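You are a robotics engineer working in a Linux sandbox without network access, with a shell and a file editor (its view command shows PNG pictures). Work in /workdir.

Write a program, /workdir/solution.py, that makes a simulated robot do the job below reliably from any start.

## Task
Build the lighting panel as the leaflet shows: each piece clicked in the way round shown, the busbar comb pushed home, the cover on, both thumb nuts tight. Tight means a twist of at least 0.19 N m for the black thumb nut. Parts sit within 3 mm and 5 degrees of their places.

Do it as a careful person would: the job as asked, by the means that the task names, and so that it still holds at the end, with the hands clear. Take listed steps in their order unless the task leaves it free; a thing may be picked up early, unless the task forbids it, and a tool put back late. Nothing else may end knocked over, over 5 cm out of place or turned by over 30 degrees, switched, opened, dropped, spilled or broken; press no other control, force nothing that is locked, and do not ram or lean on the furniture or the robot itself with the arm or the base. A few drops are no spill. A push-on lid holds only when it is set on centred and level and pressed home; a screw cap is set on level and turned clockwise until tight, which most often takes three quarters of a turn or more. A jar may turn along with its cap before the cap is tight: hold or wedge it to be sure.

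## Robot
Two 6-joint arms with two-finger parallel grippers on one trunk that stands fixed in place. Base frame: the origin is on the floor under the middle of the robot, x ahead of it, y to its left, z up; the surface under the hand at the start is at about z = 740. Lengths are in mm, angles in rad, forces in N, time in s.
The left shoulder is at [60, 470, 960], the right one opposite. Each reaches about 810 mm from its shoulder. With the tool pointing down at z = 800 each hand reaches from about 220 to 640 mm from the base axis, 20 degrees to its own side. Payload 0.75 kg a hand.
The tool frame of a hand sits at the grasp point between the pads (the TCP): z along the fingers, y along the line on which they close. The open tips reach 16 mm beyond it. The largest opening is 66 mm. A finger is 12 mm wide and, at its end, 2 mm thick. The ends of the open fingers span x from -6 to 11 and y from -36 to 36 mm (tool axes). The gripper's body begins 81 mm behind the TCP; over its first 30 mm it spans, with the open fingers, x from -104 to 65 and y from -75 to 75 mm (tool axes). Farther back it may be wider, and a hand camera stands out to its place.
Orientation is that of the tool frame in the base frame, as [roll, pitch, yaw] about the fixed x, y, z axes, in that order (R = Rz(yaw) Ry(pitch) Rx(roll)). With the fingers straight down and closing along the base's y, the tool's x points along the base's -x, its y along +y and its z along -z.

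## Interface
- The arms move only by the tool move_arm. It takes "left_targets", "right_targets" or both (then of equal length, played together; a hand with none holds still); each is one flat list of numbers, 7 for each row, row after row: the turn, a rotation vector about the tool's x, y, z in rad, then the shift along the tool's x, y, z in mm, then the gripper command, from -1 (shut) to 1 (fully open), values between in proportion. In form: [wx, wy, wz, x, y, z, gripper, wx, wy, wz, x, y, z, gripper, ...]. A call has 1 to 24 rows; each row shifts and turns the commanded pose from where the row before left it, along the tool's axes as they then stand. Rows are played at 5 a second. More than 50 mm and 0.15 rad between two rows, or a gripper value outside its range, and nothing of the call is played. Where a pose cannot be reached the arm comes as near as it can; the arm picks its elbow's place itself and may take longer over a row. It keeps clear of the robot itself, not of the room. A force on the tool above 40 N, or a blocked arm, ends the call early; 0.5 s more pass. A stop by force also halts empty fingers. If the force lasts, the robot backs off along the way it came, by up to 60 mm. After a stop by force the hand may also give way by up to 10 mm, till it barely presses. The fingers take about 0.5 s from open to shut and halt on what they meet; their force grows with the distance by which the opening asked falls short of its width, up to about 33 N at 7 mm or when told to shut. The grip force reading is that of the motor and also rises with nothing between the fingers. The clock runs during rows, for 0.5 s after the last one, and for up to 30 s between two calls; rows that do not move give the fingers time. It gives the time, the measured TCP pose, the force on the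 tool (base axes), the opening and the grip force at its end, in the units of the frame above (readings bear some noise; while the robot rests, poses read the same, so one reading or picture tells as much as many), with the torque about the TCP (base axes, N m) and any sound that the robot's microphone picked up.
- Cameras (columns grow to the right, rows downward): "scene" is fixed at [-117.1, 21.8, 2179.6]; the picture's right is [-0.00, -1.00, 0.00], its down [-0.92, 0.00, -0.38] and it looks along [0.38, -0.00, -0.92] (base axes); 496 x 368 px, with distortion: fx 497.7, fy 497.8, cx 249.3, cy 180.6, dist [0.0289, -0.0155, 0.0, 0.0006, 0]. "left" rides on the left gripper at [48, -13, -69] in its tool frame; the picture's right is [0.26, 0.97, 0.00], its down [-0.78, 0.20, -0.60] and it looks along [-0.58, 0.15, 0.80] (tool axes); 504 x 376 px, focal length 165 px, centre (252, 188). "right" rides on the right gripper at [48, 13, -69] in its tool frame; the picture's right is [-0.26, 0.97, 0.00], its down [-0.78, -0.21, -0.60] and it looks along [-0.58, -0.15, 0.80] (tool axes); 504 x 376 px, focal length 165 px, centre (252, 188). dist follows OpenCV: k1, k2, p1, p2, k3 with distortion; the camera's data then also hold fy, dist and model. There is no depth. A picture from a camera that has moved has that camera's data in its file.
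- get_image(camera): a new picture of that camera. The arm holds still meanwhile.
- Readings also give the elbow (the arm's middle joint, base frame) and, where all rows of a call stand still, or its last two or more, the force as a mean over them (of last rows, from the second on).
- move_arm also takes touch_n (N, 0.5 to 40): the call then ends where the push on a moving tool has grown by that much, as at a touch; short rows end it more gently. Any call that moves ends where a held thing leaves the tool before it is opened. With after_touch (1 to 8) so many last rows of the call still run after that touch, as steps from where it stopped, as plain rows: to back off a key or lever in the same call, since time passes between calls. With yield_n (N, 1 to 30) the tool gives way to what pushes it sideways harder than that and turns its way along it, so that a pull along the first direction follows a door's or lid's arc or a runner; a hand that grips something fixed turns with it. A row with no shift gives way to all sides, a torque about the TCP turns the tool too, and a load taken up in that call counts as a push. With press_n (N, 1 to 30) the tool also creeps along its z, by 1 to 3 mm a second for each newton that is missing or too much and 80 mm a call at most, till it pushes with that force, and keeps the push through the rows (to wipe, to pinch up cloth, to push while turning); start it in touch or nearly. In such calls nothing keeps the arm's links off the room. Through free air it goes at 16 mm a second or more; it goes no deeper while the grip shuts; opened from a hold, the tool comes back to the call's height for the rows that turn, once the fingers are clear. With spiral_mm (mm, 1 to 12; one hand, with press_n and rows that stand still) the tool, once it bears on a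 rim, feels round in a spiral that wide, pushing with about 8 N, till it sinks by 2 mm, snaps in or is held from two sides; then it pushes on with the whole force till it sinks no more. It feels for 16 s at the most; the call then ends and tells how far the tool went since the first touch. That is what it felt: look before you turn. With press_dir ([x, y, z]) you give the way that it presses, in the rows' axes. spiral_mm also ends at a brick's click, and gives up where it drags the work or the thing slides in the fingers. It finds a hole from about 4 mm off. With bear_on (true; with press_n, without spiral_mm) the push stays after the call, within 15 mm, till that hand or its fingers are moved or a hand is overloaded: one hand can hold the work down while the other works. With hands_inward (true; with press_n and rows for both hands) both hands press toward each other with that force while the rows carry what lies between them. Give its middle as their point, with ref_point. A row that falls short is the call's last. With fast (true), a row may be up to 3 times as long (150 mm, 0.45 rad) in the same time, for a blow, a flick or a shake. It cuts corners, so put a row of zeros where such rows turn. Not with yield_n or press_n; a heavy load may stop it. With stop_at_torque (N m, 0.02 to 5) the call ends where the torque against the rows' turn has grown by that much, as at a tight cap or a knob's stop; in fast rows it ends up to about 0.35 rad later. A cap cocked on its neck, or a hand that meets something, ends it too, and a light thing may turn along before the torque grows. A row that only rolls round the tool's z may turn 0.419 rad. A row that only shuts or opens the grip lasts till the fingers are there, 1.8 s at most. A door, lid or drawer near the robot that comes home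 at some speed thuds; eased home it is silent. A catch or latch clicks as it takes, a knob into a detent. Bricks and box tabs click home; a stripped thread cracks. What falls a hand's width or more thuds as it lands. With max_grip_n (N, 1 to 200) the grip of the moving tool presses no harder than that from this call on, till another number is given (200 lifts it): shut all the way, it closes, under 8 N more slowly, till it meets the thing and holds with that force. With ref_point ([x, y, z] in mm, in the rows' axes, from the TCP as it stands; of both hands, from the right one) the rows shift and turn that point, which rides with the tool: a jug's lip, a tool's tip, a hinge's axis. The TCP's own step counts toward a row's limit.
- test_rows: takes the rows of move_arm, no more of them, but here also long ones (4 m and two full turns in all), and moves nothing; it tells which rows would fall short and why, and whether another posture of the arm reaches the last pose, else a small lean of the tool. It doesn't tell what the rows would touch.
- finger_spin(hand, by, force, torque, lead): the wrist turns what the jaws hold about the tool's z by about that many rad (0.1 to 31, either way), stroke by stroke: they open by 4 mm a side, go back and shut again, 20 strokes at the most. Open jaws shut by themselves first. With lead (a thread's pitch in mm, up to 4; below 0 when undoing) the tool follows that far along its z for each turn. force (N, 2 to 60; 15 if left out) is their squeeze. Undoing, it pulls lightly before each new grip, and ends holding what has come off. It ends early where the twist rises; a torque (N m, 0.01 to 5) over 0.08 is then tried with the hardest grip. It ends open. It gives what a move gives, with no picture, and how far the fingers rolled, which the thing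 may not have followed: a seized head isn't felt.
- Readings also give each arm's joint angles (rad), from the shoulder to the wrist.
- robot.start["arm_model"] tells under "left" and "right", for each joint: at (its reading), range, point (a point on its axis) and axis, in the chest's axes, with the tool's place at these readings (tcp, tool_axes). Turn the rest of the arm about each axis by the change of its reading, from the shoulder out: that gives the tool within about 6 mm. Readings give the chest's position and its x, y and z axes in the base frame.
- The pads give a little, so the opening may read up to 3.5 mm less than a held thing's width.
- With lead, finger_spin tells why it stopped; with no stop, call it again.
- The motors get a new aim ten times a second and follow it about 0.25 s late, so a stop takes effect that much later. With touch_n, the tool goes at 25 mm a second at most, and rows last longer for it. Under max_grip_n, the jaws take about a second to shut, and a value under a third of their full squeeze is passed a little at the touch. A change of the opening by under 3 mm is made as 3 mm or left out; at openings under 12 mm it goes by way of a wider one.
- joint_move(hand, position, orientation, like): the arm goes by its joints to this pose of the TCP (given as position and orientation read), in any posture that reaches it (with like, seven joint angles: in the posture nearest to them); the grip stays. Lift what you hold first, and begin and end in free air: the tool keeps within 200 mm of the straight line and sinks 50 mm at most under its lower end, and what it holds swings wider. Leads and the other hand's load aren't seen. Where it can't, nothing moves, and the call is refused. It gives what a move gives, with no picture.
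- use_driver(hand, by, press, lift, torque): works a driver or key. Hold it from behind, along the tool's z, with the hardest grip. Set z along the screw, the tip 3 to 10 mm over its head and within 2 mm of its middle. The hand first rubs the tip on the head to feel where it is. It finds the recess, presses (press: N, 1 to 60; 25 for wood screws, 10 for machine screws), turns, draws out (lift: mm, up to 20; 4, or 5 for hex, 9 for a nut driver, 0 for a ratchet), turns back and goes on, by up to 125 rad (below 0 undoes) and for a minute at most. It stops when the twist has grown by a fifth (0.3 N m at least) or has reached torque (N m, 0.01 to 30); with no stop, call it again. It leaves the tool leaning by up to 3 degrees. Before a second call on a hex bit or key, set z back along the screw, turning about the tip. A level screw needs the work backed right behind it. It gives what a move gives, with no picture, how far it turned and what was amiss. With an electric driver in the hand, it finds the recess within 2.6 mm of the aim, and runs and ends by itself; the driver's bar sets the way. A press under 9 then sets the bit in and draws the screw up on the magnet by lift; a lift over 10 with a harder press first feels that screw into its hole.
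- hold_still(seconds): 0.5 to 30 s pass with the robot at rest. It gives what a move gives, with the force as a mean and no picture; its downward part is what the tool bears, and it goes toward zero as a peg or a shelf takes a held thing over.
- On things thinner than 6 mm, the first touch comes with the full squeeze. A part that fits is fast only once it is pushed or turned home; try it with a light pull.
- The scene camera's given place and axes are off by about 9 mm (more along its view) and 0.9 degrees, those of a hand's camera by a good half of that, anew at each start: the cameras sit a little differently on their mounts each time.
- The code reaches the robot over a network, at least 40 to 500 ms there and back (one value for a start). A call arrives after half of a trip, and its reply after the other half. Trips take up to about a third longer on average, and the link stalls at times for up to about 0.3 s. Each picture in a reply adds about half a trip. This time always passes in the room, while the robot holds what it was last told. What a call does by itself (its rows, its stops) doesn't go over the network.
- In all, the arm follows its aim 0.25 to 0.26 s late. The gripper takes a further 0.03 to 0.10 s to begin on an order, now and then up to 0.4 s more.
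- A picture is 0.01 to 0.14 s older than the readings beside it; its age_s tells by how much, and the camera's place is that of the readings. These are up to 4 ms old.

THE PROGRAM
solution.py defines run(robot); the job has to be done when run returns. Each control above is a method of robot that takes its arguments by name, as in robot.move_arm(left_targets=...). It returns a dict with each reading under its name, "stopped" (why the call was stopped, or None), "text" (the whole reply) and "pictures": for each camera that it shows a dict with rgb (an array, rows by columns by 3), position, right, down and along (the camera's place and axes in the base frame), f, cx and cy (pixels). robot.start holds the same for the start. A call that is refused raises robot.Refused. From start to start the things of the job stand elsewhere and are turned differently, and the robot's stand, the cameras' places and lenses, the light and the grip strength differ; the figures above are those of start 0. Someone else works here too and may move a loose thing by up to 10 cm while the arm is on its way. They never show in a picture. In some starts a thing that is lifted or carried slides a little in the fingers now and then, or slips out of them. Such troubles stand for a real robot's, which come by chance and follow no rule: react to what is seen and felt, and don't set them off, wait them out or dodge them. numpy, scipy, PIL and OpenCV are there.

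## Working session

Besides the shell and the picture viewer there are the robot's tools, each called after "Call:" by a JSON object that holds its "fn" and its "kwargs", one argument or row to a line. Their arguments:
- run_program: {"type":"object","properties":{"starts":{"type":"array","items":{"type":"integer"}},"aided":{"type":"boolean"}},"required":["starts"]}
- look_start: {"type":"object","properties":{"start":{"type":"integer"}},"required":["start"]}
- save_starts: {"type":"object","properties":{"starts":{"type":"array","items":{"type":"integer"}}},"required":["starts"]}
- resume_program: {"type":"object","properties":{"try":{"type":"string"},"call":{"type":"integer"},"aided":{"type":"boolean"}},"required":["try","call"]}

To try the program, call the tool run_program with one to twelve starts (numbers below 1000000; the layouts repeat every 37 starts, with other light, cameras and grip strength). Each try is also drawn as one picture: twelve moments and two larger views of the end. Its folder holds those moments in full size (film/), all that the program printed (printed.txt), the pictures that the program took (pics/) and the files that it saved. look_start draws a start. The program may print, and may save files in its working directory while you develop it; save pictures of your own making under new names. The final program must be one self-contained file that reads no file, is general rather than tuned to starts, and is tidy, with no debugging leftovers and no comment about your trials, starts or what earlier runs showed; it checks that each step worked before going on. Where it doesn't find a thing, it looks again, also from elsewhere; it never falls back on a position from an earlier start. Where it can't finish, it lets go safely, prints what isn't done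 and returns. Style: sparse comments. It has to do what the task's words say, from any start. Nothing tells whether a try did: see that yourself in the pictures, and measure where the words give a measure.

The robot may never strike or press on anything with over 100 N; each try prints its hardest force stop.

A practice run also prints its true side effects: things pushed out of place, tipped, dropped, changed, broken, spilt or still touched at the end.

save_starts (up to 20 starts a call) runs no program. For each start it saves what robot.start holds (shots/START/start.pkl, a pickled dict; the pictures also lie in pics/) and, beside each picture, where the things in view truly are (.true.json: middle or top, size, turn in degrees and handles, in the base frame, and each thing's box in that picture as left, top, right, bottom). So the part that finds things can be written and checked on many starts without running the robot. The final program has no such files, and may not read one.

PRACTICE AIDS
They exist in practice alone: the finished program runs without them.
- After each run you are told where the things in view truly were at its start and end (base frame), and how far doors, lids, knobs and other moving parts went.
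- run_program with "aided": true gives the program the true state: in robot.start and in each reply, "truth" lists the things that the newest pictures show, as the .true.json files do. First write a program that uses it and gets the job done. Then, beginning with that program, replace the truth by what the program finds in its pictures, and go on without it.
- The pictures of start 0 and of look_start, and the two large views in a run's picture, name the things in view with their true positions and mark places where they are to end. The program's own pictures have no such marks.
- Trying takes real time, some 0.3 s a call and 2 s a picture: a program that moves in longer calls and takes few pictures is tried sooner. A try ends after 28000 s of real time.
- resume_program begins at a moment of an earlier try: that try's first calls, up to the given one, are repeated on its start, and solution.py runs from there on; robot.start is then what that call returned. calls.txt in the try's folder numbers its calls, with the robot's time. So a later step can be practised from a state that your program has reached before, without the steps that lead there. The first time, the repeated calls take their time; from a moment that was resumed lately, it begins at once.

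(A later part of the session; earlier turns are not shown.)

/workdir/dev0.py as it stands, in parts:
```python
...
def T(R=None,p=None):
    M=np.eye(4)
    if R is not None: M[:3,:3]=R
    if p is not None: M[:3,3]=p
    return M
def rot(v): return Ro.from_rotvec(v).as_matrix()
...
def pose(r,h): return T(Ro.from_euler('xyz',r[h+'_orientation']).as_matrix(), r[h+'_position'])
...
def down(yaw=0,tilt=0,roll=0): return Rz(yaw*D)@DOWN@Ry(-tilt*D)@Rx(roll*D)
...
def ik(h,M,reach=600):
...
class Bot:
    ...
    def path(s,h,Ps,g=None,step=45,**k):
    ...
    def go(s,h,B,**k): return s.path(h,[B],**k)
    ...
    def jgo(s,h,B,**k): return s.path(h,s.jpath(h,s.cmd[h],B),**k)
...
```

```bash
cd /workdir; cat tools/fing1.py; cat tools/base0.py; cat tools/fitparts.py; cat tools/mont.py tools/crop.py; cat shots/0/pics/*scene*.true.json | head -60
```

```text
import sys; sys.path.insert(0,'/workdir')
from dev0 import *
import cv2
from scipy.optimize import least_squares
from scipy.sparse import lil_matrix
np.set_printoptions(precision=2,suppress=True,linewidth=170)
F=165.2
def nominal(h):
    s=1 if h=='left' else -1
    R=np.array([[0.2562*s,0.9666,0],[-0.7757,0.2056*s,-0.5966],[-0.5767,0.1529*s,0.8025]]).T
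    return T(Ro.from_matrix(R).as_matrix(),[47.7,-12.65*s,-68.5 if s>0 else -70.1])
def cam(h,x): N=nominal(h); return T(rot(x[3:]*D)@N[:3,:3],N[:3,3]+x[:3])
def proj(C,P):
    Q=(P-C[:3,3])@C[:3,:3]; return Q[...,:2]/Q[...,2:]*F+[251.5,187.5]
imgs=[];cams=[]
for s in range(37):
    d=pickle.load(open(f'shots/{s}/start.pkl','rb'))
    for h in('left','right'):
        cams.append(h); imgs.append((len(cams)-1,66,d['pictures'][h]['rgb']))
for run,s in(('007_start0',0),('007_start3',3)):
    for t,h,r,l in pickle.load(open(f'runs/{run}/log.pkl','rb')):
        if l[h+'_width']>10: imgs.append((2*s+(h=='right'),l[h+'_width'],r['pictures'][h]['rgb']))
imgs=[(c,w,cv2.GaussianBlur(im.astype(np.float32).mean(2),(0,0),0.6)) for c,w,im in imgs]
def segs(g,w,s):
    P1,P2=g[0:3],g[3:6]; B1=np.r_[g[6:8],-45]; B2=np.r_[g[8:10],-20]; P3=np.r_[g[10:12],g[2]]
    S=np.array([[P2,B1],[B2,P3],[P1,P2]]); S=S+[0,w/2,0]; return S*[1,s,1]
g=np.array([7,0,16,-3,0,16,-22,4,14,17,7,1.5])
# outer edge from manual picks
def ray(u,v,w,s):
    C=cam('left',np.array([-5,0,-3,0,0,0.])); d=C[:3,:3]@[(u/2-252)/F,(v/2-188)/F,1]; t=(-20-C[2,3])/d[2]; p=C[:3,3]+t*d; return p[0],p[1]*s-w/2
def onz(a,b,w,s,z): return [ray(*(np.array(a)+t*(np.array(b)-a)),w,s) for t in(0.3,0.6,1)]
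print(onz((392,267),(80,270),66,-1,0),onz((626,325),(870,455),66,1,0),onz((549,306),(745,425),16.5,1,0))
X=np.zeros((len(cams),6))
def measure(ci,w,im,g,x,R):
    C=cam(cams[ci],x); out=[]
    for s in(-1,1):
        S=segs(g,w,s); U=proj(C,S); mid=proj(C,np.array([3,s*(w/2+8),-15.]))
        facing=s*(s*w/2-C[1,3])>9
        for k,(a,b) in enumerate(U):
            if k!=1 and not facing: continue
            L=np.linalg.norm(b-a); t=(b-a)/L; n=np.array([-t[1],t[0]])
            if (mid-a)@n>0: n=-n
            ts=np.arange(3,L-2.5,1.5 if k==2 else 5)
            if k==1: ts=ts[ts>L-90]
            if len(ts)==0: continue
            p=a+ts[:,None]*t; o=np.arange(-R-2,R+2.1,0.5)
            M=(p[:,None]+o[None,:,None]*n).astype(np.float32)
            v=cv2.remap(im,M[...,0],M[...,1],cv2.INTER_LINEAR,borderMode=cv2.BORDER_REPLICATE)
            d=np.zeros_like(v); d[:,2:-2]=v[:,4:]-v[:,:-4]; sc=d.copy(); sc[:,6:]*=v[:,:-6]<75
            j=np.clip(np.minimum(sc,1e9).argmax(1),3,len(o)-4); i=np.arange(len(j))
            den=d[i,j-1]-2*d[i,j]+d[i,j+1]; sub=np.clip(0.5*(d[i,j-1]-d[i,j+1])/np.minimum(den,-1e-3),-1,1)
            ok=(d[i,j]>25)&(p[:,0]>3)&(p[:,0]<500)&(p[:,1]<372)
            q=p+(o[j]+0.5*sub)[:,None]*n
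            if ok.any(): out.append((s,k,q[ok]))
    return out
def resid(ci,w,obs,g,x):
    C=cam(cams[ci],x); r=[np.zeros(0)]; U={s:proj(C,segs(g,w,s)) for s in(-1,1)}
    for s,k,q in obs:
        a,b=U[s][k]; t=(b-a)/np.linalg.norm(b-a); r.append((q-a)@[-t[1],t[0]])
    return np.concatenate(r)
X[0,:3]=[-5,0,-3]
def solve(R,fs,free,which):
    global g
    O=[measure(c,w,im,g,X[c],R) if c in which else [] for c,w,im in imgs]
    for it in range(5):
        n=12+X.size; H=np.zeros((n,n)); b=np.zeros(n); allr=[]
        for (c,w,im),o in zip(imgs,O):
            if not o: continue
            r=resid(c,w,o,g,X[c]); J=np.array([(resid(c,w,o,g+e[:12]*1e-3,X[c]+e[12:]*1e-3)-r)*1e3 for e in np.eye(18)]).T
            W=1/(1+(r/fs)**2)**2/0.5**2; ix=np.r_[0:12,12+6*c:18+6*c]; H[np.ix_(ix,ix)]+=J.T@(J*W[:,None]); b[ix]+=J.T@(W*r); allr.append(r)
        pw=np.r_[np.full(12,1/free**2),np.tile([1/9]*3+[1/0.16]*3,len(X))]; H+=np.diag(pw); b[12:]+=pw[12:]*X.ravel()
        d=-np.linalg.solve(H,b); g=g+d[:12]; X[:]+=d[12:].reshape(-1,6)
    r=np.concatenate(allr); print(R,len(r),np.median(abs(r)),(abs(r)<1).mean(),g)
    return O
for R,fs in((25,12),(12,5),(6,2),(3,1)): solve(R,fs,1.,[0])
for R,fs in((25,12),(20,8),(12,5),(8,3)): solve(R,fs,1e-3,range(74))
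for R,fs in((8,3),(5,2),(3,1),(3,.7),(3,.7)): O=solve(R,fs,1.,range(74))
print(X.mean(0),X.std(0)); print(X[:8]); print(X[::2].mean(0),X[1::2].mean(0))
pickle.dump((g,X),open('fing.pkl','wb'))
out=[]
for i in(0,1,76,77,84,86):
    c,w,im=imgs[i]; v=cv2.cvtColor(cv2.resize(im.astype(np.uint8),None,fx=1.3,fy=1.3),8)
    for s in(-1,1):
        for a,b in proj(cam(cams[c],X[c]),segs(g,w,s)): cv2.line(v,tuple(((a+.5)*1.3).astype(int)),tuple(((b+.5)*1.3).astype(int)),(0,0,255))
    out.append(v)
cv2.imwrite('v/a.png',np.vstack([np.hstack(out[:3]),np.hstack(out[3:])]))
print([round(float(np.median(abs(resid(c,w,o,g,X[c])))),2) for (c,w,im),o in zip(imgs,O)])
import sys,re; sys.path.insert(0,'/workdir')
from dev0 import *
from scipy.optimize import least_squares
np.set_printoptions(precision=1,suppress=True,linewidth=170)
S={10:"FL(677,280), FR(398,423), sFL(636,260), sFR(402,394), sNL(516,0), stNL(591,232), stFL(598,246), stNR(386,364), stFR(391,372), bNL(606,252), bFL(613,277), bFR(508,337), bNR(493,319), gNL(478,327), gFL(492,346), gFR(411,395), gNR(397,376), hNL(415,91), hFL(461,160), hNR(287,228), tL(621,174), wNR(544,133), wNL(556,123), wFL(605,218), wFR(593,229)",
7:"FL(615,294), sFL(570,255), stNL(516,193), stFL(524,216), bNL(529,228), bFL(538,273), tL(548,66), wFL(524,174), wFR(505,180), rNR(46,237), hFR(45,133)",
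31:"FR(204,133), NR(686,113), NL(586,463), sFR(287,167), sNR(620,152), sNL(566,441), sFL(408,451), stFR(351,205), stNR(375,203), stNL(441,438), gFR(299,211), gNR(350,207), gNL(397,353), gFL(359,358), rFR(420,178), rNR(493,171), tR(444,192), hFR(540,280), hNR(605,283), tL(489,505), bNL(428,444), bFL(398,447)",
30:"FR(442,297), sFR(478,259), stNR(528,209), stFR(521,230), stNL(807,297), gNR(518,238), gFR(507,276), gNL(664,277), rNR(567,46), tR(544,159), bNR(682,288)",
-6:"FL(424,295), NL(293,572), sFL(442,330), sNL(360,545), sNR(901,649), hNL(474,570), hNR(747,620), stNR(837,494), bFL(459,326), bFR(589,339), bNR(589,360), bNL(456,347), gFL(614,338), stFL(454,355), stNL(451,368), wFR(432,355), wNR(405,431), wNL(390,429), wFL(420,353)",
-9:"FR(443,293), sFR(457,324), sNR(638,355), sFL(255,726), tR(560,269), stNL(383,685), stFL(352,677), stNR(494,341), bFL(281,654), bNL(346,666), bFR(391,440), bNR(432,444), gFL(405,418), gNL(445,424), gFR(452,333), gNR(478,335), rFR(526,333), rNR(568,339), hFL(612,588), hNL(711,604), hFR(602,389)",
-12:"NL(436,404), FL(868,534), sNL(455,460), sFL(798,575), stNL(706,586), stFL(739,594), bNL(749,601), bFL(823,622), wNL(555,478), wNR(549,498), wFL(698,519), wFR(698,544), hNL(380,591), hFL(467,629)",
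-5:"FL(495,352), sFL(518,393), sNL(461,717), tL(475,476), wNL(499,563), wNR(517,566), wFL(518,447), wFR(533,449), stFL(539,428), stNL(536,446), stNR(949,503), bFL(542,391), hFL(620,638)"}
L=pickle.load(open('runs/005_start0/log.pkl','rb')); g,X=pickle.load(open('fing.pkl','rb'))
def nominal(h):
    s=1 if h=='left' else -1
    R=np.array([[0.2562*s,0.9666,0],[-0.7757,0.2056*s,-0.5966],[-0.5767,0.1529*s,0.8025]]).T
    return T(Ro.from_matrix(R).as_matrix(),[47.7,-12.65*s,-68.5 if s>0 else -70.1])
def cam(h,x): N=nominal(h); return T(rot(x[3:]*D)@N[:3,:3],N[:3,3]+x[:3])
names=[];obs=[];C0=[];HE=[]
for k,s in S.items():
    t,h,r,l=L[abs(k)]; C0.append(pose(l,h)); HE.append(cam(h,X[int(h=='right')]))
    for n,u,v in re.findall(r'(\w+)\((\d+),(\d+)\)',s):
        u,v=int(u)+.5,int(v)+.5
        if k<0: u,v=1008-u,752-v
        if n not in names: names.append(n)
        obs.append((len(C0)-1,names.index(n),u/2-252,v/2-188))
obs=np.array(obs); ci=obs[:,0].astype(int); pi=obs[:,1].astype(int); nc=len(C0)
def f(x):
    c=x[:6*nc].reshape(-1,6); P=x[6*nc:].reshape(-1,3)
    Cs=np.array([T(rot(c[i,3:]*D)@C0[i][:3,:3],C0[i][:3,3]+c[i,:3])@HE[i] for i in range(nc)])
    Q=np.einsum('nij,ni->nj',Cs[ci,:3,:3],P[pi]-Cs[ci,:3,3])
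    return np.r_[((Q[:,:2]/Q[:,2:]*165.2-obs[:,2:])/0.6).ravel(),(c/[8,8,8,3,3,3]).ravel(),(np.linalg.norm(P[names.index('stNL')]-P[names.index('stNR')])-216)*3]
x=np.r_[np.zeros(6*nc),np.tile([480,60,745.],len(names))]
x=least_squares(f,x).x; r=least_squares(f,x,loss='soft_l1'); x=r.x; print(np.median(abs(r.fun)))
c=x[:6*nc].reshape(-1,6); P=dict(zip(names,x[6*nc:].reshape(-1,3))); 
for k,q in zip(S,c): print(k,q)
o=(P['sFL']+P['sFR']+P['sNL']+P['sNR'])/4; ex=P['sFR']+P['sNR']-P['sFL']-P['sNL']; ey=P['sFR']+P['sFL']-P['sNR']-P['sNL']; ex/=np.linalg.norm(ex); ez=np.cross(ex,ey); ez/=np.linalg.norm(ez); R=np.array([ex,np.cross(ez,ex),ez]); print(o,R*100)
print('; '.join(f'{n} {R@(P[n]-o)}' for n in sorted(names)))
B=T(R.T,o); pickle.dump({abs(k):np.linalg.inv(B)@T(rot(c[i,3:]*D)@C0[i][:3,:3],C0[i][:3,3]+c[i,:3])@HE[i] for i,k in enumerate(S)},open('base0.pkl','wb'))
from pm import *
from scipy.optimize import least_squares
np.set_printoptions(precision=2,suppress=True,linewidth=170)
L=pickle.load(open('runs/005_start0/log.pkl','rb')); g,XX=pickle.load(open('fing.pkl','rb')); C=pickle.load(open('base0.pkl','rb'))
B=frame(rot(Z*-90*DEG),[477,67,740]); sh=make('base'); obs=[]
for i,c in C.items():
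    t,h,r,l=L[i]; M=mount(h,XX[int(h=='right')]); v=View(r['pictures'][h],B@frame(None,[0,0,5])@c,h); fingermask(v,M,66)
    f=Fit(v,sh,B,spread(3,1.5)); obs.append((h,joints(l,h),inv(f.pose)@v.pose@inv(M)))
def res(x):
    Bp=frame(rot(Z*x[14]),[x[12],x[13],740])
    return np.r_[np.concatenate([gap(fk(h,q+x[6*(h=='right'):][:6]*DEG),Bp@t)/[1,1,1,.005,.005,.005] for h,q,t in obs]),x[:12]/3]
x=least_squares(res,np.r_[np.zeros(12),477,67,-1.57]).x; print(x); print(res(x)[:48].reshape(-1,6))
def view(i):
    t,h,r,l=L[i]; M=mount(h,XX[int(h=='right')]); v=View(r['pictures'][h],fk(h,joints(l,h)+x[6*(h=='right'):][:6]*DEG)@M,h); fingermask(v,M,66); return v
ims=[]
for n,idx,xy,rests,fixed in [('comb',range(14,19),(332,77),[np.eye(3)],['hx','y0']),('bar',range(19,24),(574,322),[rot(X*np.pi/2)],['hx']),('cover',range(24,29),(408,410),[np.eye(3)],['hx','t']),
   ('main',range(32,37),(504,-431),[rot(Y*np.pi/2),rot(-Y*np.pi/2)],['hy']),('trip',range(37,42),(407,-116),[rot(Y*np.pi/2),rot(-Y*np.pi/2)],['hy']),('breaker',range(42,47),(521,-268),[np.eye(3)],['hy']),('time',[47,48],(634,-293),[rot(Y*np.pi/2),rot(-Y*np.pi/2)],['hy']),('blank',range(49,53),(320,-61),[rot(Y*np.pi/2)],['hy'])]:
    sh=make(n); vs=[view(i) for i in idx]; best=None
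    for R in rests:
        s,p=sweep(vs[0],sh,[resting(sh,rot(Z*a*DEG)@R,xy) for a in range(0,360,6)],20,keep=1)[0]
        fs=[Fit(v,sh,p,spread(4,2)) for v in vs]; sc=sum(f.share for f in fs)
        if best is None or sc>best[0]: best=(sc,fs)
    items=[[v,f.pose,spread(1.5,1),[]] for v,f in zip(vs,best[1])]
    ba(n,items,fixed=fixed,iters=7); sh=make(n)
    print('   ',[(apply(p,sh.centre).round().tolist()) for _,p,_,_ in items])
    for v,p,_,_ in items[-2:]:
        u=np.clip(v.project(apply(p,sh.centre))[0]-70,0,[364,236]).astype(int); ims.append(draw(v,[Edges(v,sh,p)],3,[*u,*(u+140)]))
tile(ims,4,'v/a.png'); pickle.dump(P,open('params.pkl','wb'))
import sys,pickle,cv2,numpy as np
# mont.py run out cols scale idx...   (log.pkl of dev0)
L=pickle.load(open(sys.argv[1]+'/log.pkl','rb')); cols=int(sys.argv[3]); s=float(sys.argv[4])
ims=[]
for i in map(int,sys.argv[5:]):
    t,c,r,_=L[i]; im=r['pictures'][c]['rgb'][:,:,::-1]
    im=cv2.resize(im,None,fx=s,fy=s,interpolation=cv2.INTER_CUBIC)
    if os.environ.get('R') if (os:=__import__('os')) else 0: im=im[::-1,::-1].copy()
    cv2.putText(im,f'{i} {t}',(5,20),0,0.7,(0,255,255),2); ims.append(im)
while len(ims)%cols: ims.append(ims[0]*0)
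cv2.imwrite(sys.argv[2],np.vstack([np.hstack(ims[k:k+cols]) for k in range(0,len(ims),cols)]))
import sys,pickle,cv2,numpy as np
# crop.py run out cols scale size name idx... : crops round the true box
L=pickle.load(open(sys.argv[1]+'/log.pkl','rb')); cols=int(sys.argv[3]); s=float(sys.argv[4]); n=int(sys.argv[5])
key={'main':'main','trip':'trip','time':'time','blank':'blank','stop':'stop','nut':'nut','comb':'comb','bar':'neutral','breaker':'blue breaker','cover':'cover'}
ims=[]
for i in map(int,sys.argv[6:]):
    t,c,r,_=L[i]; im=r['pictures'][c]['rgb'][:,:,::-1]
    th=r['truth']; th=th['things'] if isinstance(th,dict) else th
    p=r['pictures'][c]; best=None
    for q in th:
        if key[t] in q['name']:
            d=np.array(q['centre'])-p['position']; z=d@p['along']
            if z>0 and (best is None or d@d<best[0]): best=(d@d,252+165.2*(d@p['right'])/z,188+165.2*(d@p['down'])/z)
    x0=int(np.clip(best[1]-n/2,0,504-n)); y0=int(np.clip(best[2]-n/2,0,376-n))
    im=cv2.resize(im[y0:y0+n,x0:x0+n],None,fx=s,fy=s,interpolation=cv2.INTER_CUBIC)
    cv2.putText(im,f'{i} {t} {x0},{y0}',(5,20),0,0.7,(0,255,255),2); ims.append(im)
while len(ims)%cols: ims.append(ims[0]*0)
cv2.imwrite(sys.argv[2],np.vstack([np.hstack(ims[k:k+cols]) for k in range(0,len(ims),cols)]))
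{"time_s": 0.0, "things": [{"name": "busbar comb", "centre": [332.0, 77.0, 748.0], "size": [107.0, 26.0, 17.0], "yaw": 89.0, "tilt": 0, "foot_top_z": [740.0, 757.0], "box": [214, 221, 251, 231]}, {"name": "white panel cover", "centre": [408.0, 410.0, 766.0], "size": [286.0, 196.0, 52.0], "yaw": -91.0, "tilt": 0, "foot_top_z": [740.0, 792.0], "box": [70, 169, 171, 236]}, {"name": "blue neutral bar", "centre": [574.0, 322.0, 748.0], "size": [90.0, 16.0, 26.0], "yaw": -150.0, "tilt": 90, "foot_top_z": [740.0, 756.0], "box": [147, 140, 166, 166]}, {"name": "green earth bar", "centre": [698.0, 419.0, 748.0], "size": [90.0, 16.0, 26.0], "yaw": -154.0, "tilt": 90, "foot_top_z": [740.0, 756.0], "box": [121, 106, 138, 132]}, {"name": "red main switch", "centre": [504.0, -431.0, 758.0], "size": [36.0, 82.0, 77.0], "yaw": 16.0, "tilt": 90, "foot_top_z": [740.0, 776.0], "box": [386, 159, 418, 185]}, {"name": "black earth leakage trip", "centre": [407.0, -116.0, 758.0], "size": [36.0, 82.0, 77.0], "yaw": -13.0, "tilt": 90, "foot_top_z": [740.0, 776.0], "box": [282, 190, 312, 217]}, {"name": "green breaker", "centre": [367.0, -265.0, 778.0], "size": [18.0, 82.0, 77.0], "yaw": -91.0, "tilt": 0, "foot_top_z": [740.0, 817.0], "box": [343, 198, 354, 229]}, {"name": "green breaker", "centre": [597.0, -148.0, 778.0], "size": [18.0, 82.0, 77.0], "yaw": -80.0, "tilt": 0, "foot_top_z": [740.0, 817.0], "box": [299, 130, 311, 159]}, {"name": "yellow breaker", "centre": [398.0, -327.0, 778.0], "size": [18.0, 82.0, 77.0], "yaw": -68.0, "tilt": 0, "foot_top_z": [740.0, 817.0], "box": [358, 190, 379, 220]}, {"name": "blue breaker", "centre": [334.0, -210.0, 778.0], "size": [18.0, 82.0, 77.0], "yaw": -81.0, "tilt": 0, "foot_top_z": [740.0, 817.0], "box": [323, 209, 337, 240]}, {"name": "blue breaker",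 "centre": [521.0, -268.0, 778.0], "size": [18.0, 82.0, 77.0], "yaw": -107.0, "tilt": 0, "foot_top_z": [740.0, 817.0]}, {"name": "grey time switch", "centre": [634.0, -293.0, 758.0], "size": [36.0, 82.0, 73.0], "yaw": -170.0, "tilt": 90, "foot_top_z": [740.0, 776.0], "box": [334, 120, 364, 146]}, {"name": "white blanking piece", "centre": [320.0, -61.0, 749.0], "size": [18.0, 64.0, 68.0], "yaw": -166.0, "tilt": 90, "foot_top_z": [740.0, 758.0], "box": [266, 216, 291, 244]}, {"name": "black end stop", "centre": [636.0, -68.0, 745.0], "size": [10.0, 52.0, 36.0], "yaw": -52.0, "tilt": 90, "foot_top_z": [740.0, 750.0], "box": [270, 128, 288, 146]}, {"name": "black thumb nut", "centre": [766.0, -360.0, 748.0], "size": [26.0, 26.0, 17.0], "yaw": 75.0, "tilt": 0, "foot_top_z": [740.0, 757.0], "box": [362, 96, 371, 105]}, {"name": "black thumb nut", "centre": [555.0, -335.0, 748.0], "size": [26.0, 26.0, 17.0], "yaw": 175.0, "tilt": 0, "foot_top_z": [740.0, 757.0], "box": [362, 154, 370, 162]}]}
```

View /workdir/start0/pics/000_scene.png

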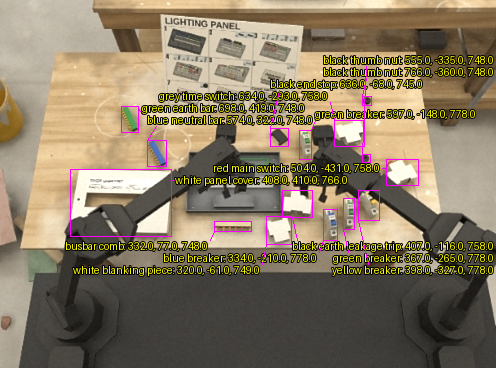

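```bash
cd /workdir; python -c "
import pickle
L=pickle.load(open('runs/005_start0/log.pkl','rb'))
print([(i,t,c) for i,(t,c,r,l) in enumerate(L)])
print(L[0][3]['text'])
"; R=1 python tools/mont.py runs/005_start0 v/a.png 3 1.3 1 2 6 10 21 23
```

```text
[(0, '', 'scene'), (1, 'leaf', 'left'), (2, 'leaf', 'left'), (3, 'leaf', 'left'), (4, 'leaf', 'left'), (5, 'base', 'left'), (6, 'base', 'left'), (7, 'base', 'left'), (8, 'base', 'left'), (9, 'base', 'left'), (10, 'base', 'left'), (11, 'base', 'left'), (12, 'base', 'left'), (13, 'base', 'left'), (14, 'comb', 'left'), (15, 'comb', 'left'), (16, 'comb', 'left'), (17, 'comb', 'left'), (18, 'comb', 'left'), (19, 'bar', 'left'), (20, 'bar', 'left'), (21, 'bar', 'left'), (22, 'bar', 'left'), (23, 'bar', 'left'), (24, 'cover', 'left'), (25, 'cover', 'left'), (26, 'cover', 'left'), (27, 'cover', 'left'), (28, 'cover', 'left'), (29, 'base', 'right'), (30, 'base', 'right'), (31, 'base', 'right'), (32, 'main', 'right'), (33, 'main', 'right'), (34, 'main', 'right'), (35, 'main', 'right'), (36, 'main', 'right'), (37, 'trip', 'right'), (38, 'trip', 'right'), (39, 'trip', 'right'), (40, 'trip', 'right'), (41, 'trip', 'right'), (42, 'breaker', 'right'), (43, 'breaker', 'right'), (44, 'breaker', 'right'), (45, 'breaker', 'right'), (46, 'breaker', 'right'), (47, 'time', 'right'), (48, 'time', 'right'), (49, 'blank', 'right'), (50, 'blank', 'right'), (51, 'blank', 'right'), (52, 'blank', 'right')]
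time_s: 8.4
left_position: [253.2, 621.2, 1096.6]
left_orientation: [-3.115, 0.003, -3.138]
left_ft_force: [3.0, 1.5, 1.1]
left_torque: [0.04, -0.11, 0.08]
left_width: 66.0
left_gripper_force: 0.1
left_joint angles: [-0.682, -0.36, 0.0, 1.815, 0.023, 1.7, -0.677]
left_elbow: [21.0, 438.1, 1262.1]
right_position: [252.6, -621.1, 1095.3]
right_orientation: [3.116, 0.002, -3.14]
right_ft_force: [2.8, -0.8, 0.2]
right_torque: [-0.07, -0.03, -0.07]
right_width: 66.0
right_gripper_force: 0.2
right_joint angles: [-0.682, -0.361, 0.0, 1.82, 0.021, 1.698, -0.682]
right_elbow: [21.0, -437.8, 1262.0]
left joints allow a turn about the tool's z of: [2.269, -3.665]
chest position: [-0.0, -0.0, 960.0]
chest axes: [[1.0, 0.0, 0.0], [0.0, 1.0, 0.0], [0.0, 0.0, 1.0]]
```

View /workdir/v/a.png

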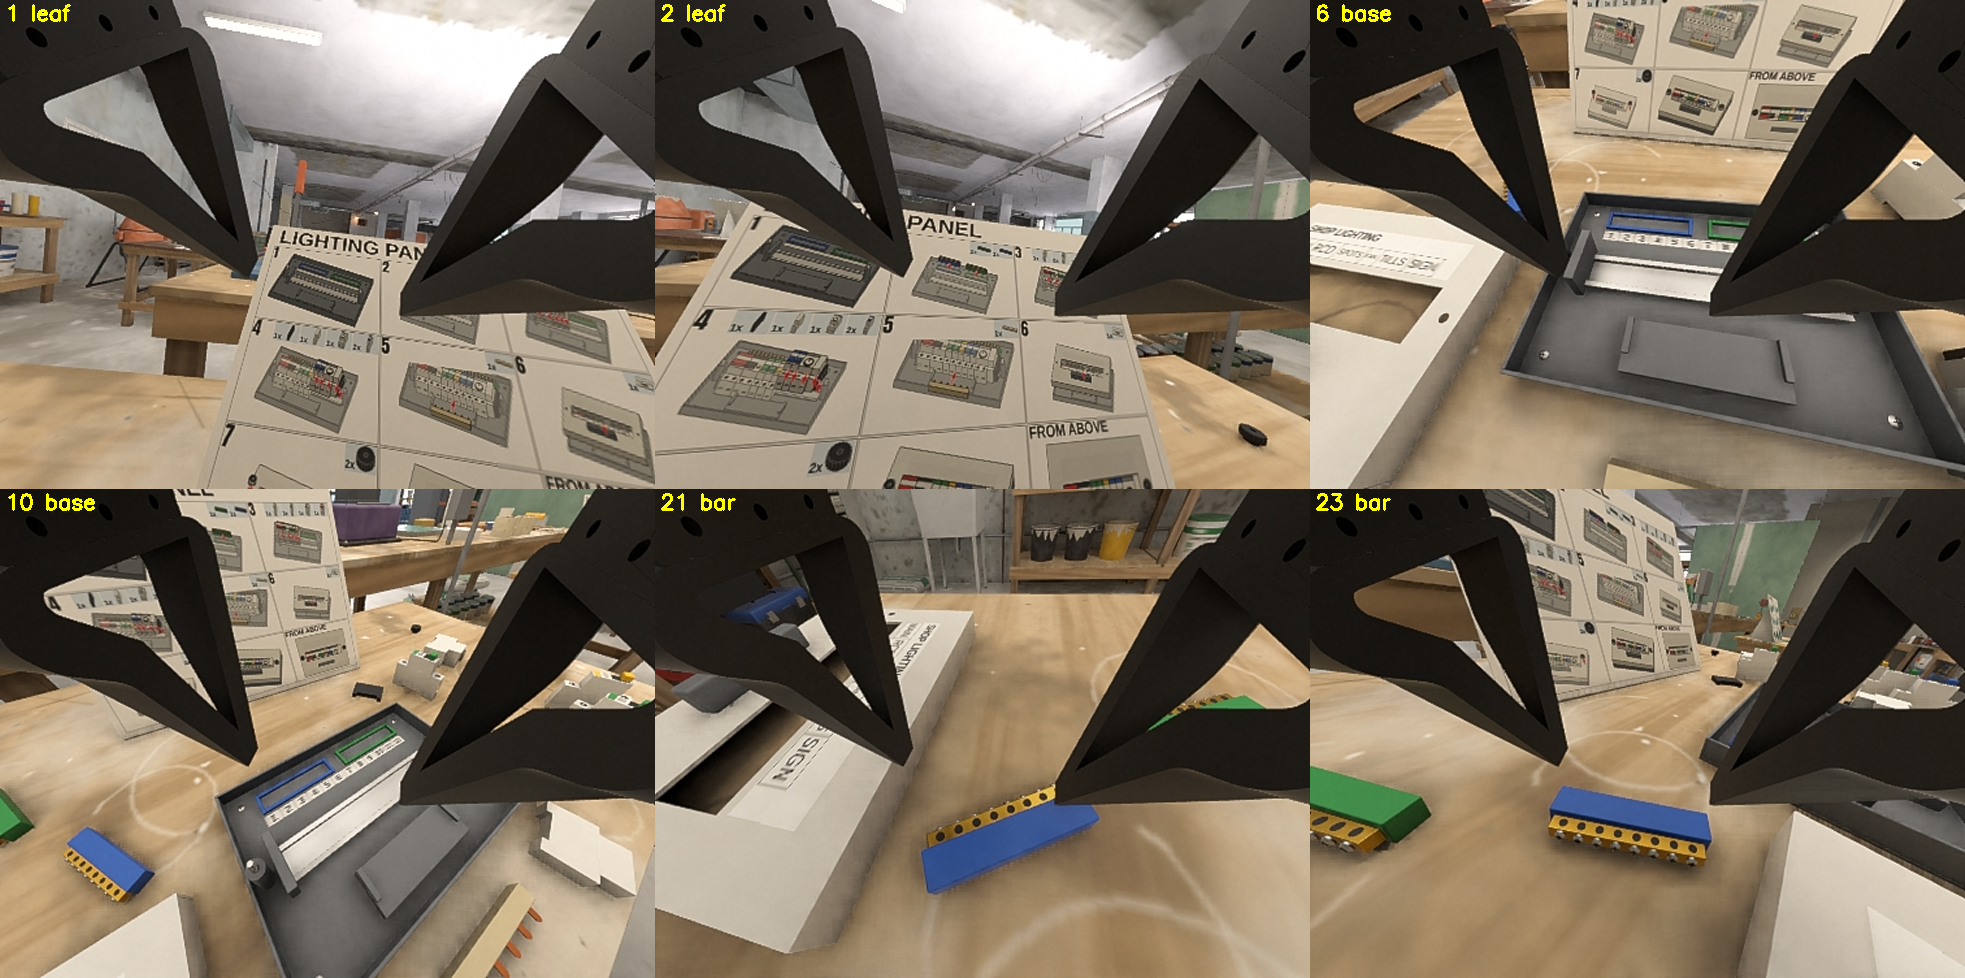

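```bash
cd /workdir; cat > solution.py <<'EOF'
import sys; sys.path.insert(0,'/workdir')
from dev0 import *
np.set_printoptions(precision=2,suppress=True,linewidth=170)
def run(robot):
    b=Bot(robot); out=[]
    b.jgo('left',T(down(0),[300,500,1050]))
    h='right'
    def rec(tag,r): out.append((tag,b.cmd[h].copy(),pose(r,h),r))
    P=T(down(90),[470,-20,900])
    print(ik(h,P),ik(h,T(down(-90),[470,-20,900])))
    rec('start',b.jgo(h,P))
    for i in range(6): rec('hold',robot.hold_still(seconds=1.0*(1+i)))
    for ax in(2,0,1):
        for sg in(-1,1,1,-1):
            for i in range(10):
                P=P.copy(); P[ax,3]+=sg*2; rec('step%d%+d'%(ax,sg),b.go(h,P))
    for ax in(0,1,2):
        for sg in(-1,1,1,-1):
            for i in range(4):
                P=P.copy(); P[:3,:3]=rot(np.eye(3)[ax]*sg*0.7*D)@P[:3,:3]; rec('turn%d%+d'%(ax,sg),b.go(h,P))
    rng=np.random.default_rng(0)
    for i in range(80):
        while True:
            Q=T(down(rng.uniform(-100,140),rng.uniform(-40,40),rng.uniform(-30,30)),[rng.uniform(250,650),rng.uniform(-600,0),rng.uniform(920,1000)])
            q=ik(h,Q,595)
            if q is not None and abs(q[3])<1.5 and q[4]>0.5 and abs(q[5])<2.6: break
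        rec('far',b.jgo(h,Q))
        Q=Q.copy(); Q[2,3]-=25
        if ik(h,Q,600) is not None: rec('near',b.go(h,Q,step=10))
    P=T(down(0),[300,-520,800]); b.jgo(h,T(down(0),[300,-520,950])); rec('pre',b.go(h,P,g=-1))
    def raw(tag,rs,**k):
        r=robot.move_arm(right_targets=[float(x) for q in rs for x in q],**k); print(tag,r['right_position'],r['right_ft_force'],r['stopped'],r['time_s'],[l for l in r['text'].split('\n') if not l.startswith(('left','right','chest','time'))]); return r
    raw('zero',[[0,0,0,0,0,0,-1]])
    raw('touch',[[0,0,0,0,0,10,-1]]*8,touch_n=5)
    raw('zero',[[0,0,0,0,0,0,-1]]*2)
    for i in range(4): raw('dn3',[[0,0,0,0,0,3,-1]])
    for i in range(8): raw('up3',[[0,0,0,0,0,-3,-1]])
    raw('up30',[[0,0,0,0,0,-30,-1]])
    r=robot.joint_move(hand=h,position=[300,-520,800],orientation=[np.pi,0,np.pi]); print('jm',r['right_position'],r['time_s'])
    raw('zero',[[0,0,0,0,0,0,-1]]*2)
    raw('dn',[[0,0,0,0,0,35,-1]])
    raw('press',[[0,0,0,0,0,0,-1]]*8,press_n=15)
    raw('zero',[[0,0,0,0,0,0,-1]]*2)
    raw('press30',[[0,0,0,0,0,0,-1]]*12,press_n=30)
    raw('zero',[[0,0,0,0,0,0,-1]]*2)
    for i in range(6): raw('up5',[[0,0,0,0,0,-5,-1]])
    raw('up30',[[0,0,0,0,0,-30,-1]])
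    pickle.dump(out,open('ctl.pkl','wb'))
EOF
```

```text
(no output)
```

Call:
{"fn": "run_program", "kwargs": {
  "starts": [0],
  "aided": true
}}

```text
start 0: the program crashed; ended at 4 s after 1 calls; force stops 0; side effects: none; picture: runs/008_start0/film.png
truly, at the start (base frame, mm): busbar comb middle [332.0, 77.0, 748.0], turned 89.0 degrees; white panel cover middle [408.0, 410.0, 766.0], turned -91.0 degrees; blue neutral bar middle [574.0, 322.0, 748.0], turned -150.0 degrees; green earth bar middle [698.0, 419.0, 748.0], turned -154.0 degrees; red main switch middle [504.0, -431.0, 758.0], turned 16.0 degrees; black earth leakage trip middle [407.0, -116.0, 758.0], turned -13.0 degrees; green breaker middle [367.0, -265.0, 778.0], turned -91.0 degrees; green breaker middle [597.0, -148.0, 778.0], turned -80.0 degrees; yellow breaker middle [398.0, -327.0, 778.0], turned -68.0 degrees; blue breaker middle [334.0, -210.0, 778.0], turned -81.0 degrees; blue breaker middle [521.0, -268.0, 778.0], turned -107.0 degrees; grey time switch middle [634.0, -293.0, 758.0], turned -170.0 degrees; white blanking piece middle [320.0, -61.0, 749.0], turned -166.0 degrees; black end stop middle [636.0, -68.0, 745.0], turned -52.0 degrees; black thumb nut middle [766.0, -360.0, 748.0], turned 75.0 degrees; black thumb nut middle [555.0, -335.0, 748.0], turned 175.0 degrees
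truly, at the end (base frame, mm): busbar comb middle [332.0, 77.0, 748.0], turned 89.0 degrees; white panel cover middle [408.0, 410.0, 766.0], turned -91.0 degrees; blue neutral bar middle [574.0, 322.0, 748.0], turned -150.0 degrees; green earth bar middle [698.0, 419.0, 748.0], turned -154.0 degrees; red main switch middle [504.0, -431.0, 758.0], turned 16.0 degrees; black earth leakage trip middle [407.0, -116.0, 758.0], turned -13.0 degrees; green breaker middle [367.0, -265.0, 778.0], turned -91.0 degrees; green breaker middle [597.0, -148.0, 778.0], turned -80.0 degrees; yellow breaker middle [398.0, -327.0, 778.0], turned -68.0 degrees; blue breaker middle [334.0, -210.0, 778.0], turned -81.0 degrees; blue breaker middle [521.0, -268.0, 778.0], turned -107.0 degrees; grey time switch middle [634.0, -293.0, 758.0], turned -170.0 degrees; white blanking piece middle [320.0, -61.0, 749.0], turned -166.0 degrees; black end stop middle [636.0, -68.0, 745.0], turned -52.0 degrees; black thumb nut middle [766.0, -360.0, 748.0], turned 75.0 degrees; black thumb nut middle [555.0, -335.0, 748.0], turned 175.0 degrees
None None
Traceback (most recent call last):
  File "solution.py", line 11, in run
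    rec('start',b.jgo(h,P))
                ~~~~~^^^^^
  File "/workdir/dev0.py", line 63, in jgo
    def jgo(s,h,B,**k): return s.path(h,s.jpath(h,s.cmd[h],B),**k)
                                        ~~~~~~~^^^^^^^^^^^^^^
  File "/workdir/dev0.py", line 61, in jpath
    n=int(np.ceil(np.abs(qb-qa).max()/0.12))+1
                         ~~^~~
TypeError: unsupported operand type(s) for -: 'NoneType' and 'float'
```

```bash
cd /workdir; sed -i 's/P=T(down(90),\[470,-20,900\])/P=T(down(90,25),[470,-20,900])/; s/print(ik(h,P),ik(h,T(down(-90),\[470,-20,900\])))/print(ik(h,P))/' solution.py; python -c "
from dev0 import *
for y in(90,-90):
  for t in(25,-25): print(y,t,down(y,t)[:,2].round(2),down(y,t)[:,0].round(2),ik('right',T(down(y,t),[470,-20,900])))
"
```

```text
90 25 [ 0.    0.42 -0.91] [-0.   -0.91 -0.42] [ 0.72816141  0.78109371  0.95727347  0.3566236   1.12799393 -0.95186531]
90 -25 [-0.   -0.42 -0.91] [-0.   -0.91  0.42] None
-90 25 [ 0.   -0.42 -0.91] [-0.    0.91 -0.42] None
-90 -25 [-0.    0.42 -0.91] [-0.    0.91  0.42] [0.72816141 0.78109371 0.95727347 0.3566236  1.12799393 2.18972735]
```

Call:
{"fn": "run_program", "kwargs": {
  "starts": [0],
  "aided": true
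}}

```text
start 0: the program ran to its end; ended at 652 s after 383 calls; force stops 2, the hardest at 40 N; side effects: none; picture: runs/009_start0/film.png
truly, at the start (base frame, mm): busbar comb middle [332.0, 77.0, 748.0], turned 89.0 degrees; white panel cover middle [408.0, 410.0, 766.0], turned -91.0 degrees; blue neutral bar middle [574.0, 322.0, 748.0], turned -150.0 degrees; green earth bar middle [698.0, 419.0, 748.0], turned -154.0 degrees; red main switch middle [504.0, -431.0, 758.0], turned 16.0 degrees; black earth leakage trip middle [407.0, -116.0, 758.0], turned -13.0 degrees; green breaker middle [367.0, -265.0, 778.0], turned -91.0 degrees; green breaker middle [597.0, -148.0, 778.0], turned -80.0 degrees; yellow breaker middle [398.0, -327.0, 778.0], turned -68.0 degrees; blue breaker middle [334.0, -210.0, 778.0], turned -81.0 degrees; blue breaker middle [521.0, -268.0, 778.0], turned -107.0 degrees; grey time switch middle [634.0, -293.0, 758.0], turned -170.0 degrees; white blanking piece middle [320.0, -61.0, 749.0], turned -166.0 degrees; black end stop middle [636.0, -68.0, 745.0], turned -52.0 degrees; black thumb nut middle [766.0, -360.0, 748.0], turned 75.0 degrees; black thumb nut middle [555.0, -335.0, 748.0], turned 175.0 degrees
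truly, at the end (base frame, mm): busbar comb middle [332.0, 77.0, 748.0], turned 89.0 degrees; white panel cover middle [408.0, 410.0, 766.0], turned -91.0 degrees; blue neutral bar middle [574.0, 322.0, 748.0], turned -150.0 degrees; green earth bar middle [698.0, 419.0, 748.0], turned -154.0 degrees; red main switch middle [504.0, -431.0, 758.0], turned 16.0 degrees; black earth leakage trip middle [407.0, -116.0, 758.0], turned -13.0 degrees; green breaker middle [367.0, -265.0, 778.0], turned -91.0 degrees; green breaker middle [597.0, -148.0, 778.0], turned -80.0 degrees; yellow breaker middle [398.0, -327.0, 778.0], turned -68.0 degrees; blue breaker middle [334.0, -210.0, 778.0], turned -81.0 degrees; blue breaker middle [521.0, -268.0, 778.0], turned -107.0 degrees; grey time switch middle [634.0, -293.0, 758.0], turned -170.0 degrees; white blanking piece middle [320.0, -61.0, 749.0], turned -166.0 degrees; black end stop middle [636.0, -68.0, 745.0], turned -52.0 degrees; black thumb nut middle [766.0, -360.0, 748.0], turned 75.0 degrees; black thumb nut middle [555.0, -335.0, 748.0], turned 175.0 degrees
 the hardest at 40 N']
up3 [302.6, -513.0, 755.5] [-1.1, 2.2, 7.0] None 631.1 ['stops so far: 1, the hardest at 40 N']
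up3 [301.4, -512.8, 756.0] [0.5, 0.7, -2.4] None 631.9 ['stops so far: 1, the hardest at 40 N']
up3 [301.2, -512.9, 757.8] [2.7, -1.0, -4.8] None 632.8 ['stops so far: 1, the hardest at 40 N']
up3 [301.0, -512.9, 761.1] [0.8, 0.5, -3.1] None 633.6 ['stops so far: 1, the hardest at 40 N']
up3 [300.8, -513.6, 764.0] [2.1, 0.8, -4.1] None 634.4 ['stops so far: 1, the hardest at 40 N']
up3 [301.2, -513.5, 766.7] [1.0, 0.4, -3.9] None 635.2 ['stops so far: 1, the hardest at 40 N']
up3 [300.5, -513.4, 769.6] [2.1, 0.5, -2.5] None 636.1 ['stops so far: 1, the hardest at 40 N']
up3 [300.4, -514.0, 772.7] [1.6, 0.5, -4.0] None 636.9 ['stops so far: 1, the hardest at 40 N']
up30 [297.0, -513.4, 802.1] [0.0, 0.5, -3.3] None 637.7 ['stops so far: 1, the hardest at 40 N']
jm [299.1, -519.3, 799.0] 638.6
zero [299.1, -519.6, 798.7] [0.4, -0.1, 2.6] None 639.6 ['stops so far: 1, the hardest at 40 N']
dn [300.4, -520.0, 765.9] [0.6, -0.1, 1.0] None 640.4 ['stops so far: 1, the hardest at 40 N']
press [300.5, -519.9, 755.8] [0.3, 1.0, 9.0] None 642.6 ['stops so far: 1, the hardest at 40 N']
zero [300.5, -519.9, 755.8] [-0.1, 0.6, 7.5] None 643.7 ['stops so far: 1, the hardest at 40 N']
press30 [300.5, -519.8, 755.9] [-2.3, 1.5, 3.7] stopped in row 4 (right hand): the force on the tool passed its limit at 40 N (the readings are from after the stop); the commanded pose is now the measured one 645.0 ['stops so far: 2, the hardest at 40 N', 'stopped in row 4 (right hand): the force on the tool passed its limit at 40 N (the readings are from after the stop); the commanded pose is now the measured one']
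zero [300.5, -519.8, 755.9] [-2.4, 1.0, 2.5] None 646.0 ['stops so far: 2, the hardest at 40 N']
up5 [298.5, -519.6, 757.3] [1.1, 0.3, -3.3] None 646.9 ['stops so far: 2, the hardest at 40 N']
up5 [298.4, -519.5, 762.2] [1.5, 0.2, -3.9] None 647.7 ['stops so far: 2, the hardest at 40 N']
up5 [298.4, -519.4, 767.0] [0.8, 0.1, -3.7] None 648.5 ['stops so far: 2, the hardest at 40 N']
up5 [298.5, -519.5, 772.2] [1.4, -0.2, -3.6] None 649.3 ['stops so far: 2, the hardest at 40 N']
up5 [297.5, -519.2, 776.7] [0.6, 0.4, -2.7] None 650.1 ['stops so far: 2, the hardest at 40 N']
up5 [296.9, -519.3, 781.1] [-0.2, 0.8, -2.8] None 651.0 ['stops so far: 2, the hardest at 40 N']
up30 [294.5, -518.9, 810.3] [-0.5, 0.1, -2.7] None 651.8 ['stops so far: 2, the hardest at 40 N']
```

```bash
cd /workdir; head -12 runs/009_start0/printed.txt; cat > tools/ctl.py <<'EOF'
import sys; sys.path.insert(0,'/workdir')
from dev0 import *
import matplotlib; matplotlib.use('Agg'); import matplotlib.pyplot as plt
np.set_printoptions(precision=2,suppress=True,linewidth=170)
O=pickle.load(open(sys.argv[1]+'/ctl.pkl','rb'))
qc=np.array([ik('right',c,605.8) for t,c,m,r in O])/D; qm=np.array([ik('right',m,605.8) for t,c,m,r in O])/D
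n=[t for t,*_ in O].index('far')
f,a=plt.subplots(6,3,figsize=(18,11))
for j in range(6):
    a[j,0].plot(qc[:n,j],'.-'); a[j,0].plot(qm[:n,j],'.-'); a[j,1].plot((qm-qc)[:n,j],'.-'); a[j,1].grid()
    d=np.diff(qc[:,j],prepend=0); far=np.array([t=='far' for t,*_ in O]); near=np.array([t=='near' for t,*_ in O])
    a[j,2].plot(np.clip(d[far],-30,30),(qm-qc)[far,j],'.'); a[j,2].plot(d[near],(qm-qc)[near,j],'.'); a[j,2].grid()
plt.tight_layout(); plt.savefig('v/a.png',dpi=90)
EOF
python tools/ctl.py runs/009_start0
```

```text
[ 0.73  0.78  0.96  0.36  1.13 -0.95]
zero [301.6, -515.2, 802.7] [0.3, 0.2, 2.4] None 622.8 []
touch [302.4, -513.9, 756.0] [-0.7, 0.8, 1.0] stopped in row 6 (right hand): the force on the tool changed by as much as was asked; the commanded pose now lies on the row's line, as far along as the tool got 625.7 ["stopped in row 6 (right hand): the force on the tool changed by as much as was asked; the commanded pose now lies on the row's line, as far along as the tool got"]
zero [302.4, -513.9, 756.0] [-0.6, 0.6, 1.5] None 626.7 []
dn3 [302.5, -513.9, 755.9] [-3.1, 0.0, 10.1] None 627.6 []
dn3 [302.7, -514.1, 755.5] [-7.0, 0.0, 25.9] None 628.4 []
dn3 [302.4, -512.6, 755.8] [-1.5, 1.0, 1.1] stopped in row 1 (right hand): the force on the tool passed its limit at 40 N (the readings are from after the stop); the commanded pose is now the measured one 629.5 ['stops so far: 1, the hardest at 40 N', 'stopped in row 1 (right hand): the force on the tool passed its limit at 40 N (the readings are from after the stop); the commanded pose is now the measured one']
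dn3 [302.7, -513.0, 755.4] [-3.5, 1.7, 16.3] None 630.3 ['stops so far: 1, the hardest at 40 N']
up3 [302.6, -513.0, 755.5] [-1.1, 2.2, 7.0] None 631.1 ['stops so far: 1, the hardest at 40 N']
up3 [301.4, -512.8, 756.0] [0.5, 0.7, -2.4] None 631.9 ['stops so far: 1, the hardest at 40 N']
up3 [301.2, -512.9, 757.8] [2.7, -1.0, -4.8] None 632.8 ['stops so far: 1, the hardest at 40 N']
up3 [301.0, -512.9, 761.1] [0.8, 0.5, -3.1] None 633.6 ['stops so far: 1, the hardest at 40 N']Traceback (most recent call last):
  File "/workdir/tools/ctl.py", line 3, in <module>
    import matplotlib; matplotlib.use('Agg'); import matplotlib.pyplot as plt
    ^^^^^^^^^^^^^^^^^
ModuleNotFoundError: No module named 'matplotlib'
```

```bash
cd /workdir; cat > tools/plot.py <<'EOF'
import numpy as np, cv2
COL=[(200,60,0),(0,0,220),(0,150,0),(150,0,150),(0,140,200),(0,0,0)]
def plot(series,w=500,h=170,title='',line=True):
    im=np.full((h,w,3),255,np.uint8)
    series=[(np.arange(len(s)),np.asarray(s,float)) if not isinstance(s,tuple) else (np.asarray(s[0],float),np.asarray(s[1],float)) for s in series]
    xs=np.concatenate([s[0] for s in series]); ys=np.concatenate([s[1] for s in series])
    x0,x1,y0,y1=xs.min(),xs.max()+1e-9,ys.min(),ys.max()+1e-9
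    X=lambda x:(40+(x-x0)/(x1-x0)*(w-48)).astype(int); Y=lambda y:(h-14-(y-y0)/(y1-y0)*(h-24)).astype(int)
    if y0<0<y1: cv2.line(im,(40,int(Y(np.array(0.)))),(w,int(Y(np.array(0.)))),(200,200,200))
    if x0<0<x1: cv2.line(im,(int(X(np.array(0.))),0),(int(X(np.array(0.))),h),(200,200,200))
    for (x,y),c in zip(series,COL*3):
        p=np.c_[X(x),Y(y)]
        if line: cv2.polylines(im,[p.astype(np.int32)],False,c)
        for q in p: cv2.circle(im,tuple(q.tolist()),1 if line else 2,c,-1)
    for t,p in((f'{y1:.2f}',(0,12)),(f'{y0:.2f}',(0,h-14)),(f'{x0:.1f}',(40,h-2)),(f'{x1:.1f}',(w-45,h-2)),(title,(60,12))): cv2.putText(im,t,p,0,0.38,(0,0,0))
    cv2.rectangle(im,(0,0),(w-1,h-1),(220,220,220)); return im
def grid(ims,cols,fn='/workdir/v/a.png'):
    ims=list(ims)
    while len(ims)%cols: ims.append(ims[0]*0+255)
    cv2.imwrite(fn,np.vstack([np.hstack(ims[k:k+cols]) for k in range(0,len(ims),cols)]))
EOF
cat > tools/ctl.py <<'EOF'
import sys; sys.path.insert(0,'/workdir')
from dev0 import *
from plot import *
np.set_printoptions(precision=2,suppress=True,linewidth=170)
O=pickle.load(open(sys.argv[1]+'/ctl.pkl','rb'))
qc=np.array([ik('right',c,605.8) for t,c,m,r in O])/D; qm=np.array([ik('right',m,605.8) for t,c,m,r in O])/D
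n=[t for t,*_ in O].index('far'); ims=[]
for j in range(6):
    d=np.diff(qc[:,j],prepend=0); far=np.array([t=='far' for t,*_ in O]); near=np.array([t=='near' for t,*_ in O])
    ims+=[plot([qc[:n,j],qm[:n,j]],title=f'joint {j}'),plot([(qm-qc)[:n,j]]),plot([(np.clip(d[far],-30,30),(qm-qc)[far,j]),(d[near],(qm-qc)[near,j])],line=False)]
grid(ims,3)
EOF
python tools/ctl.py runs/009_start0
```

```text
(no output)
```

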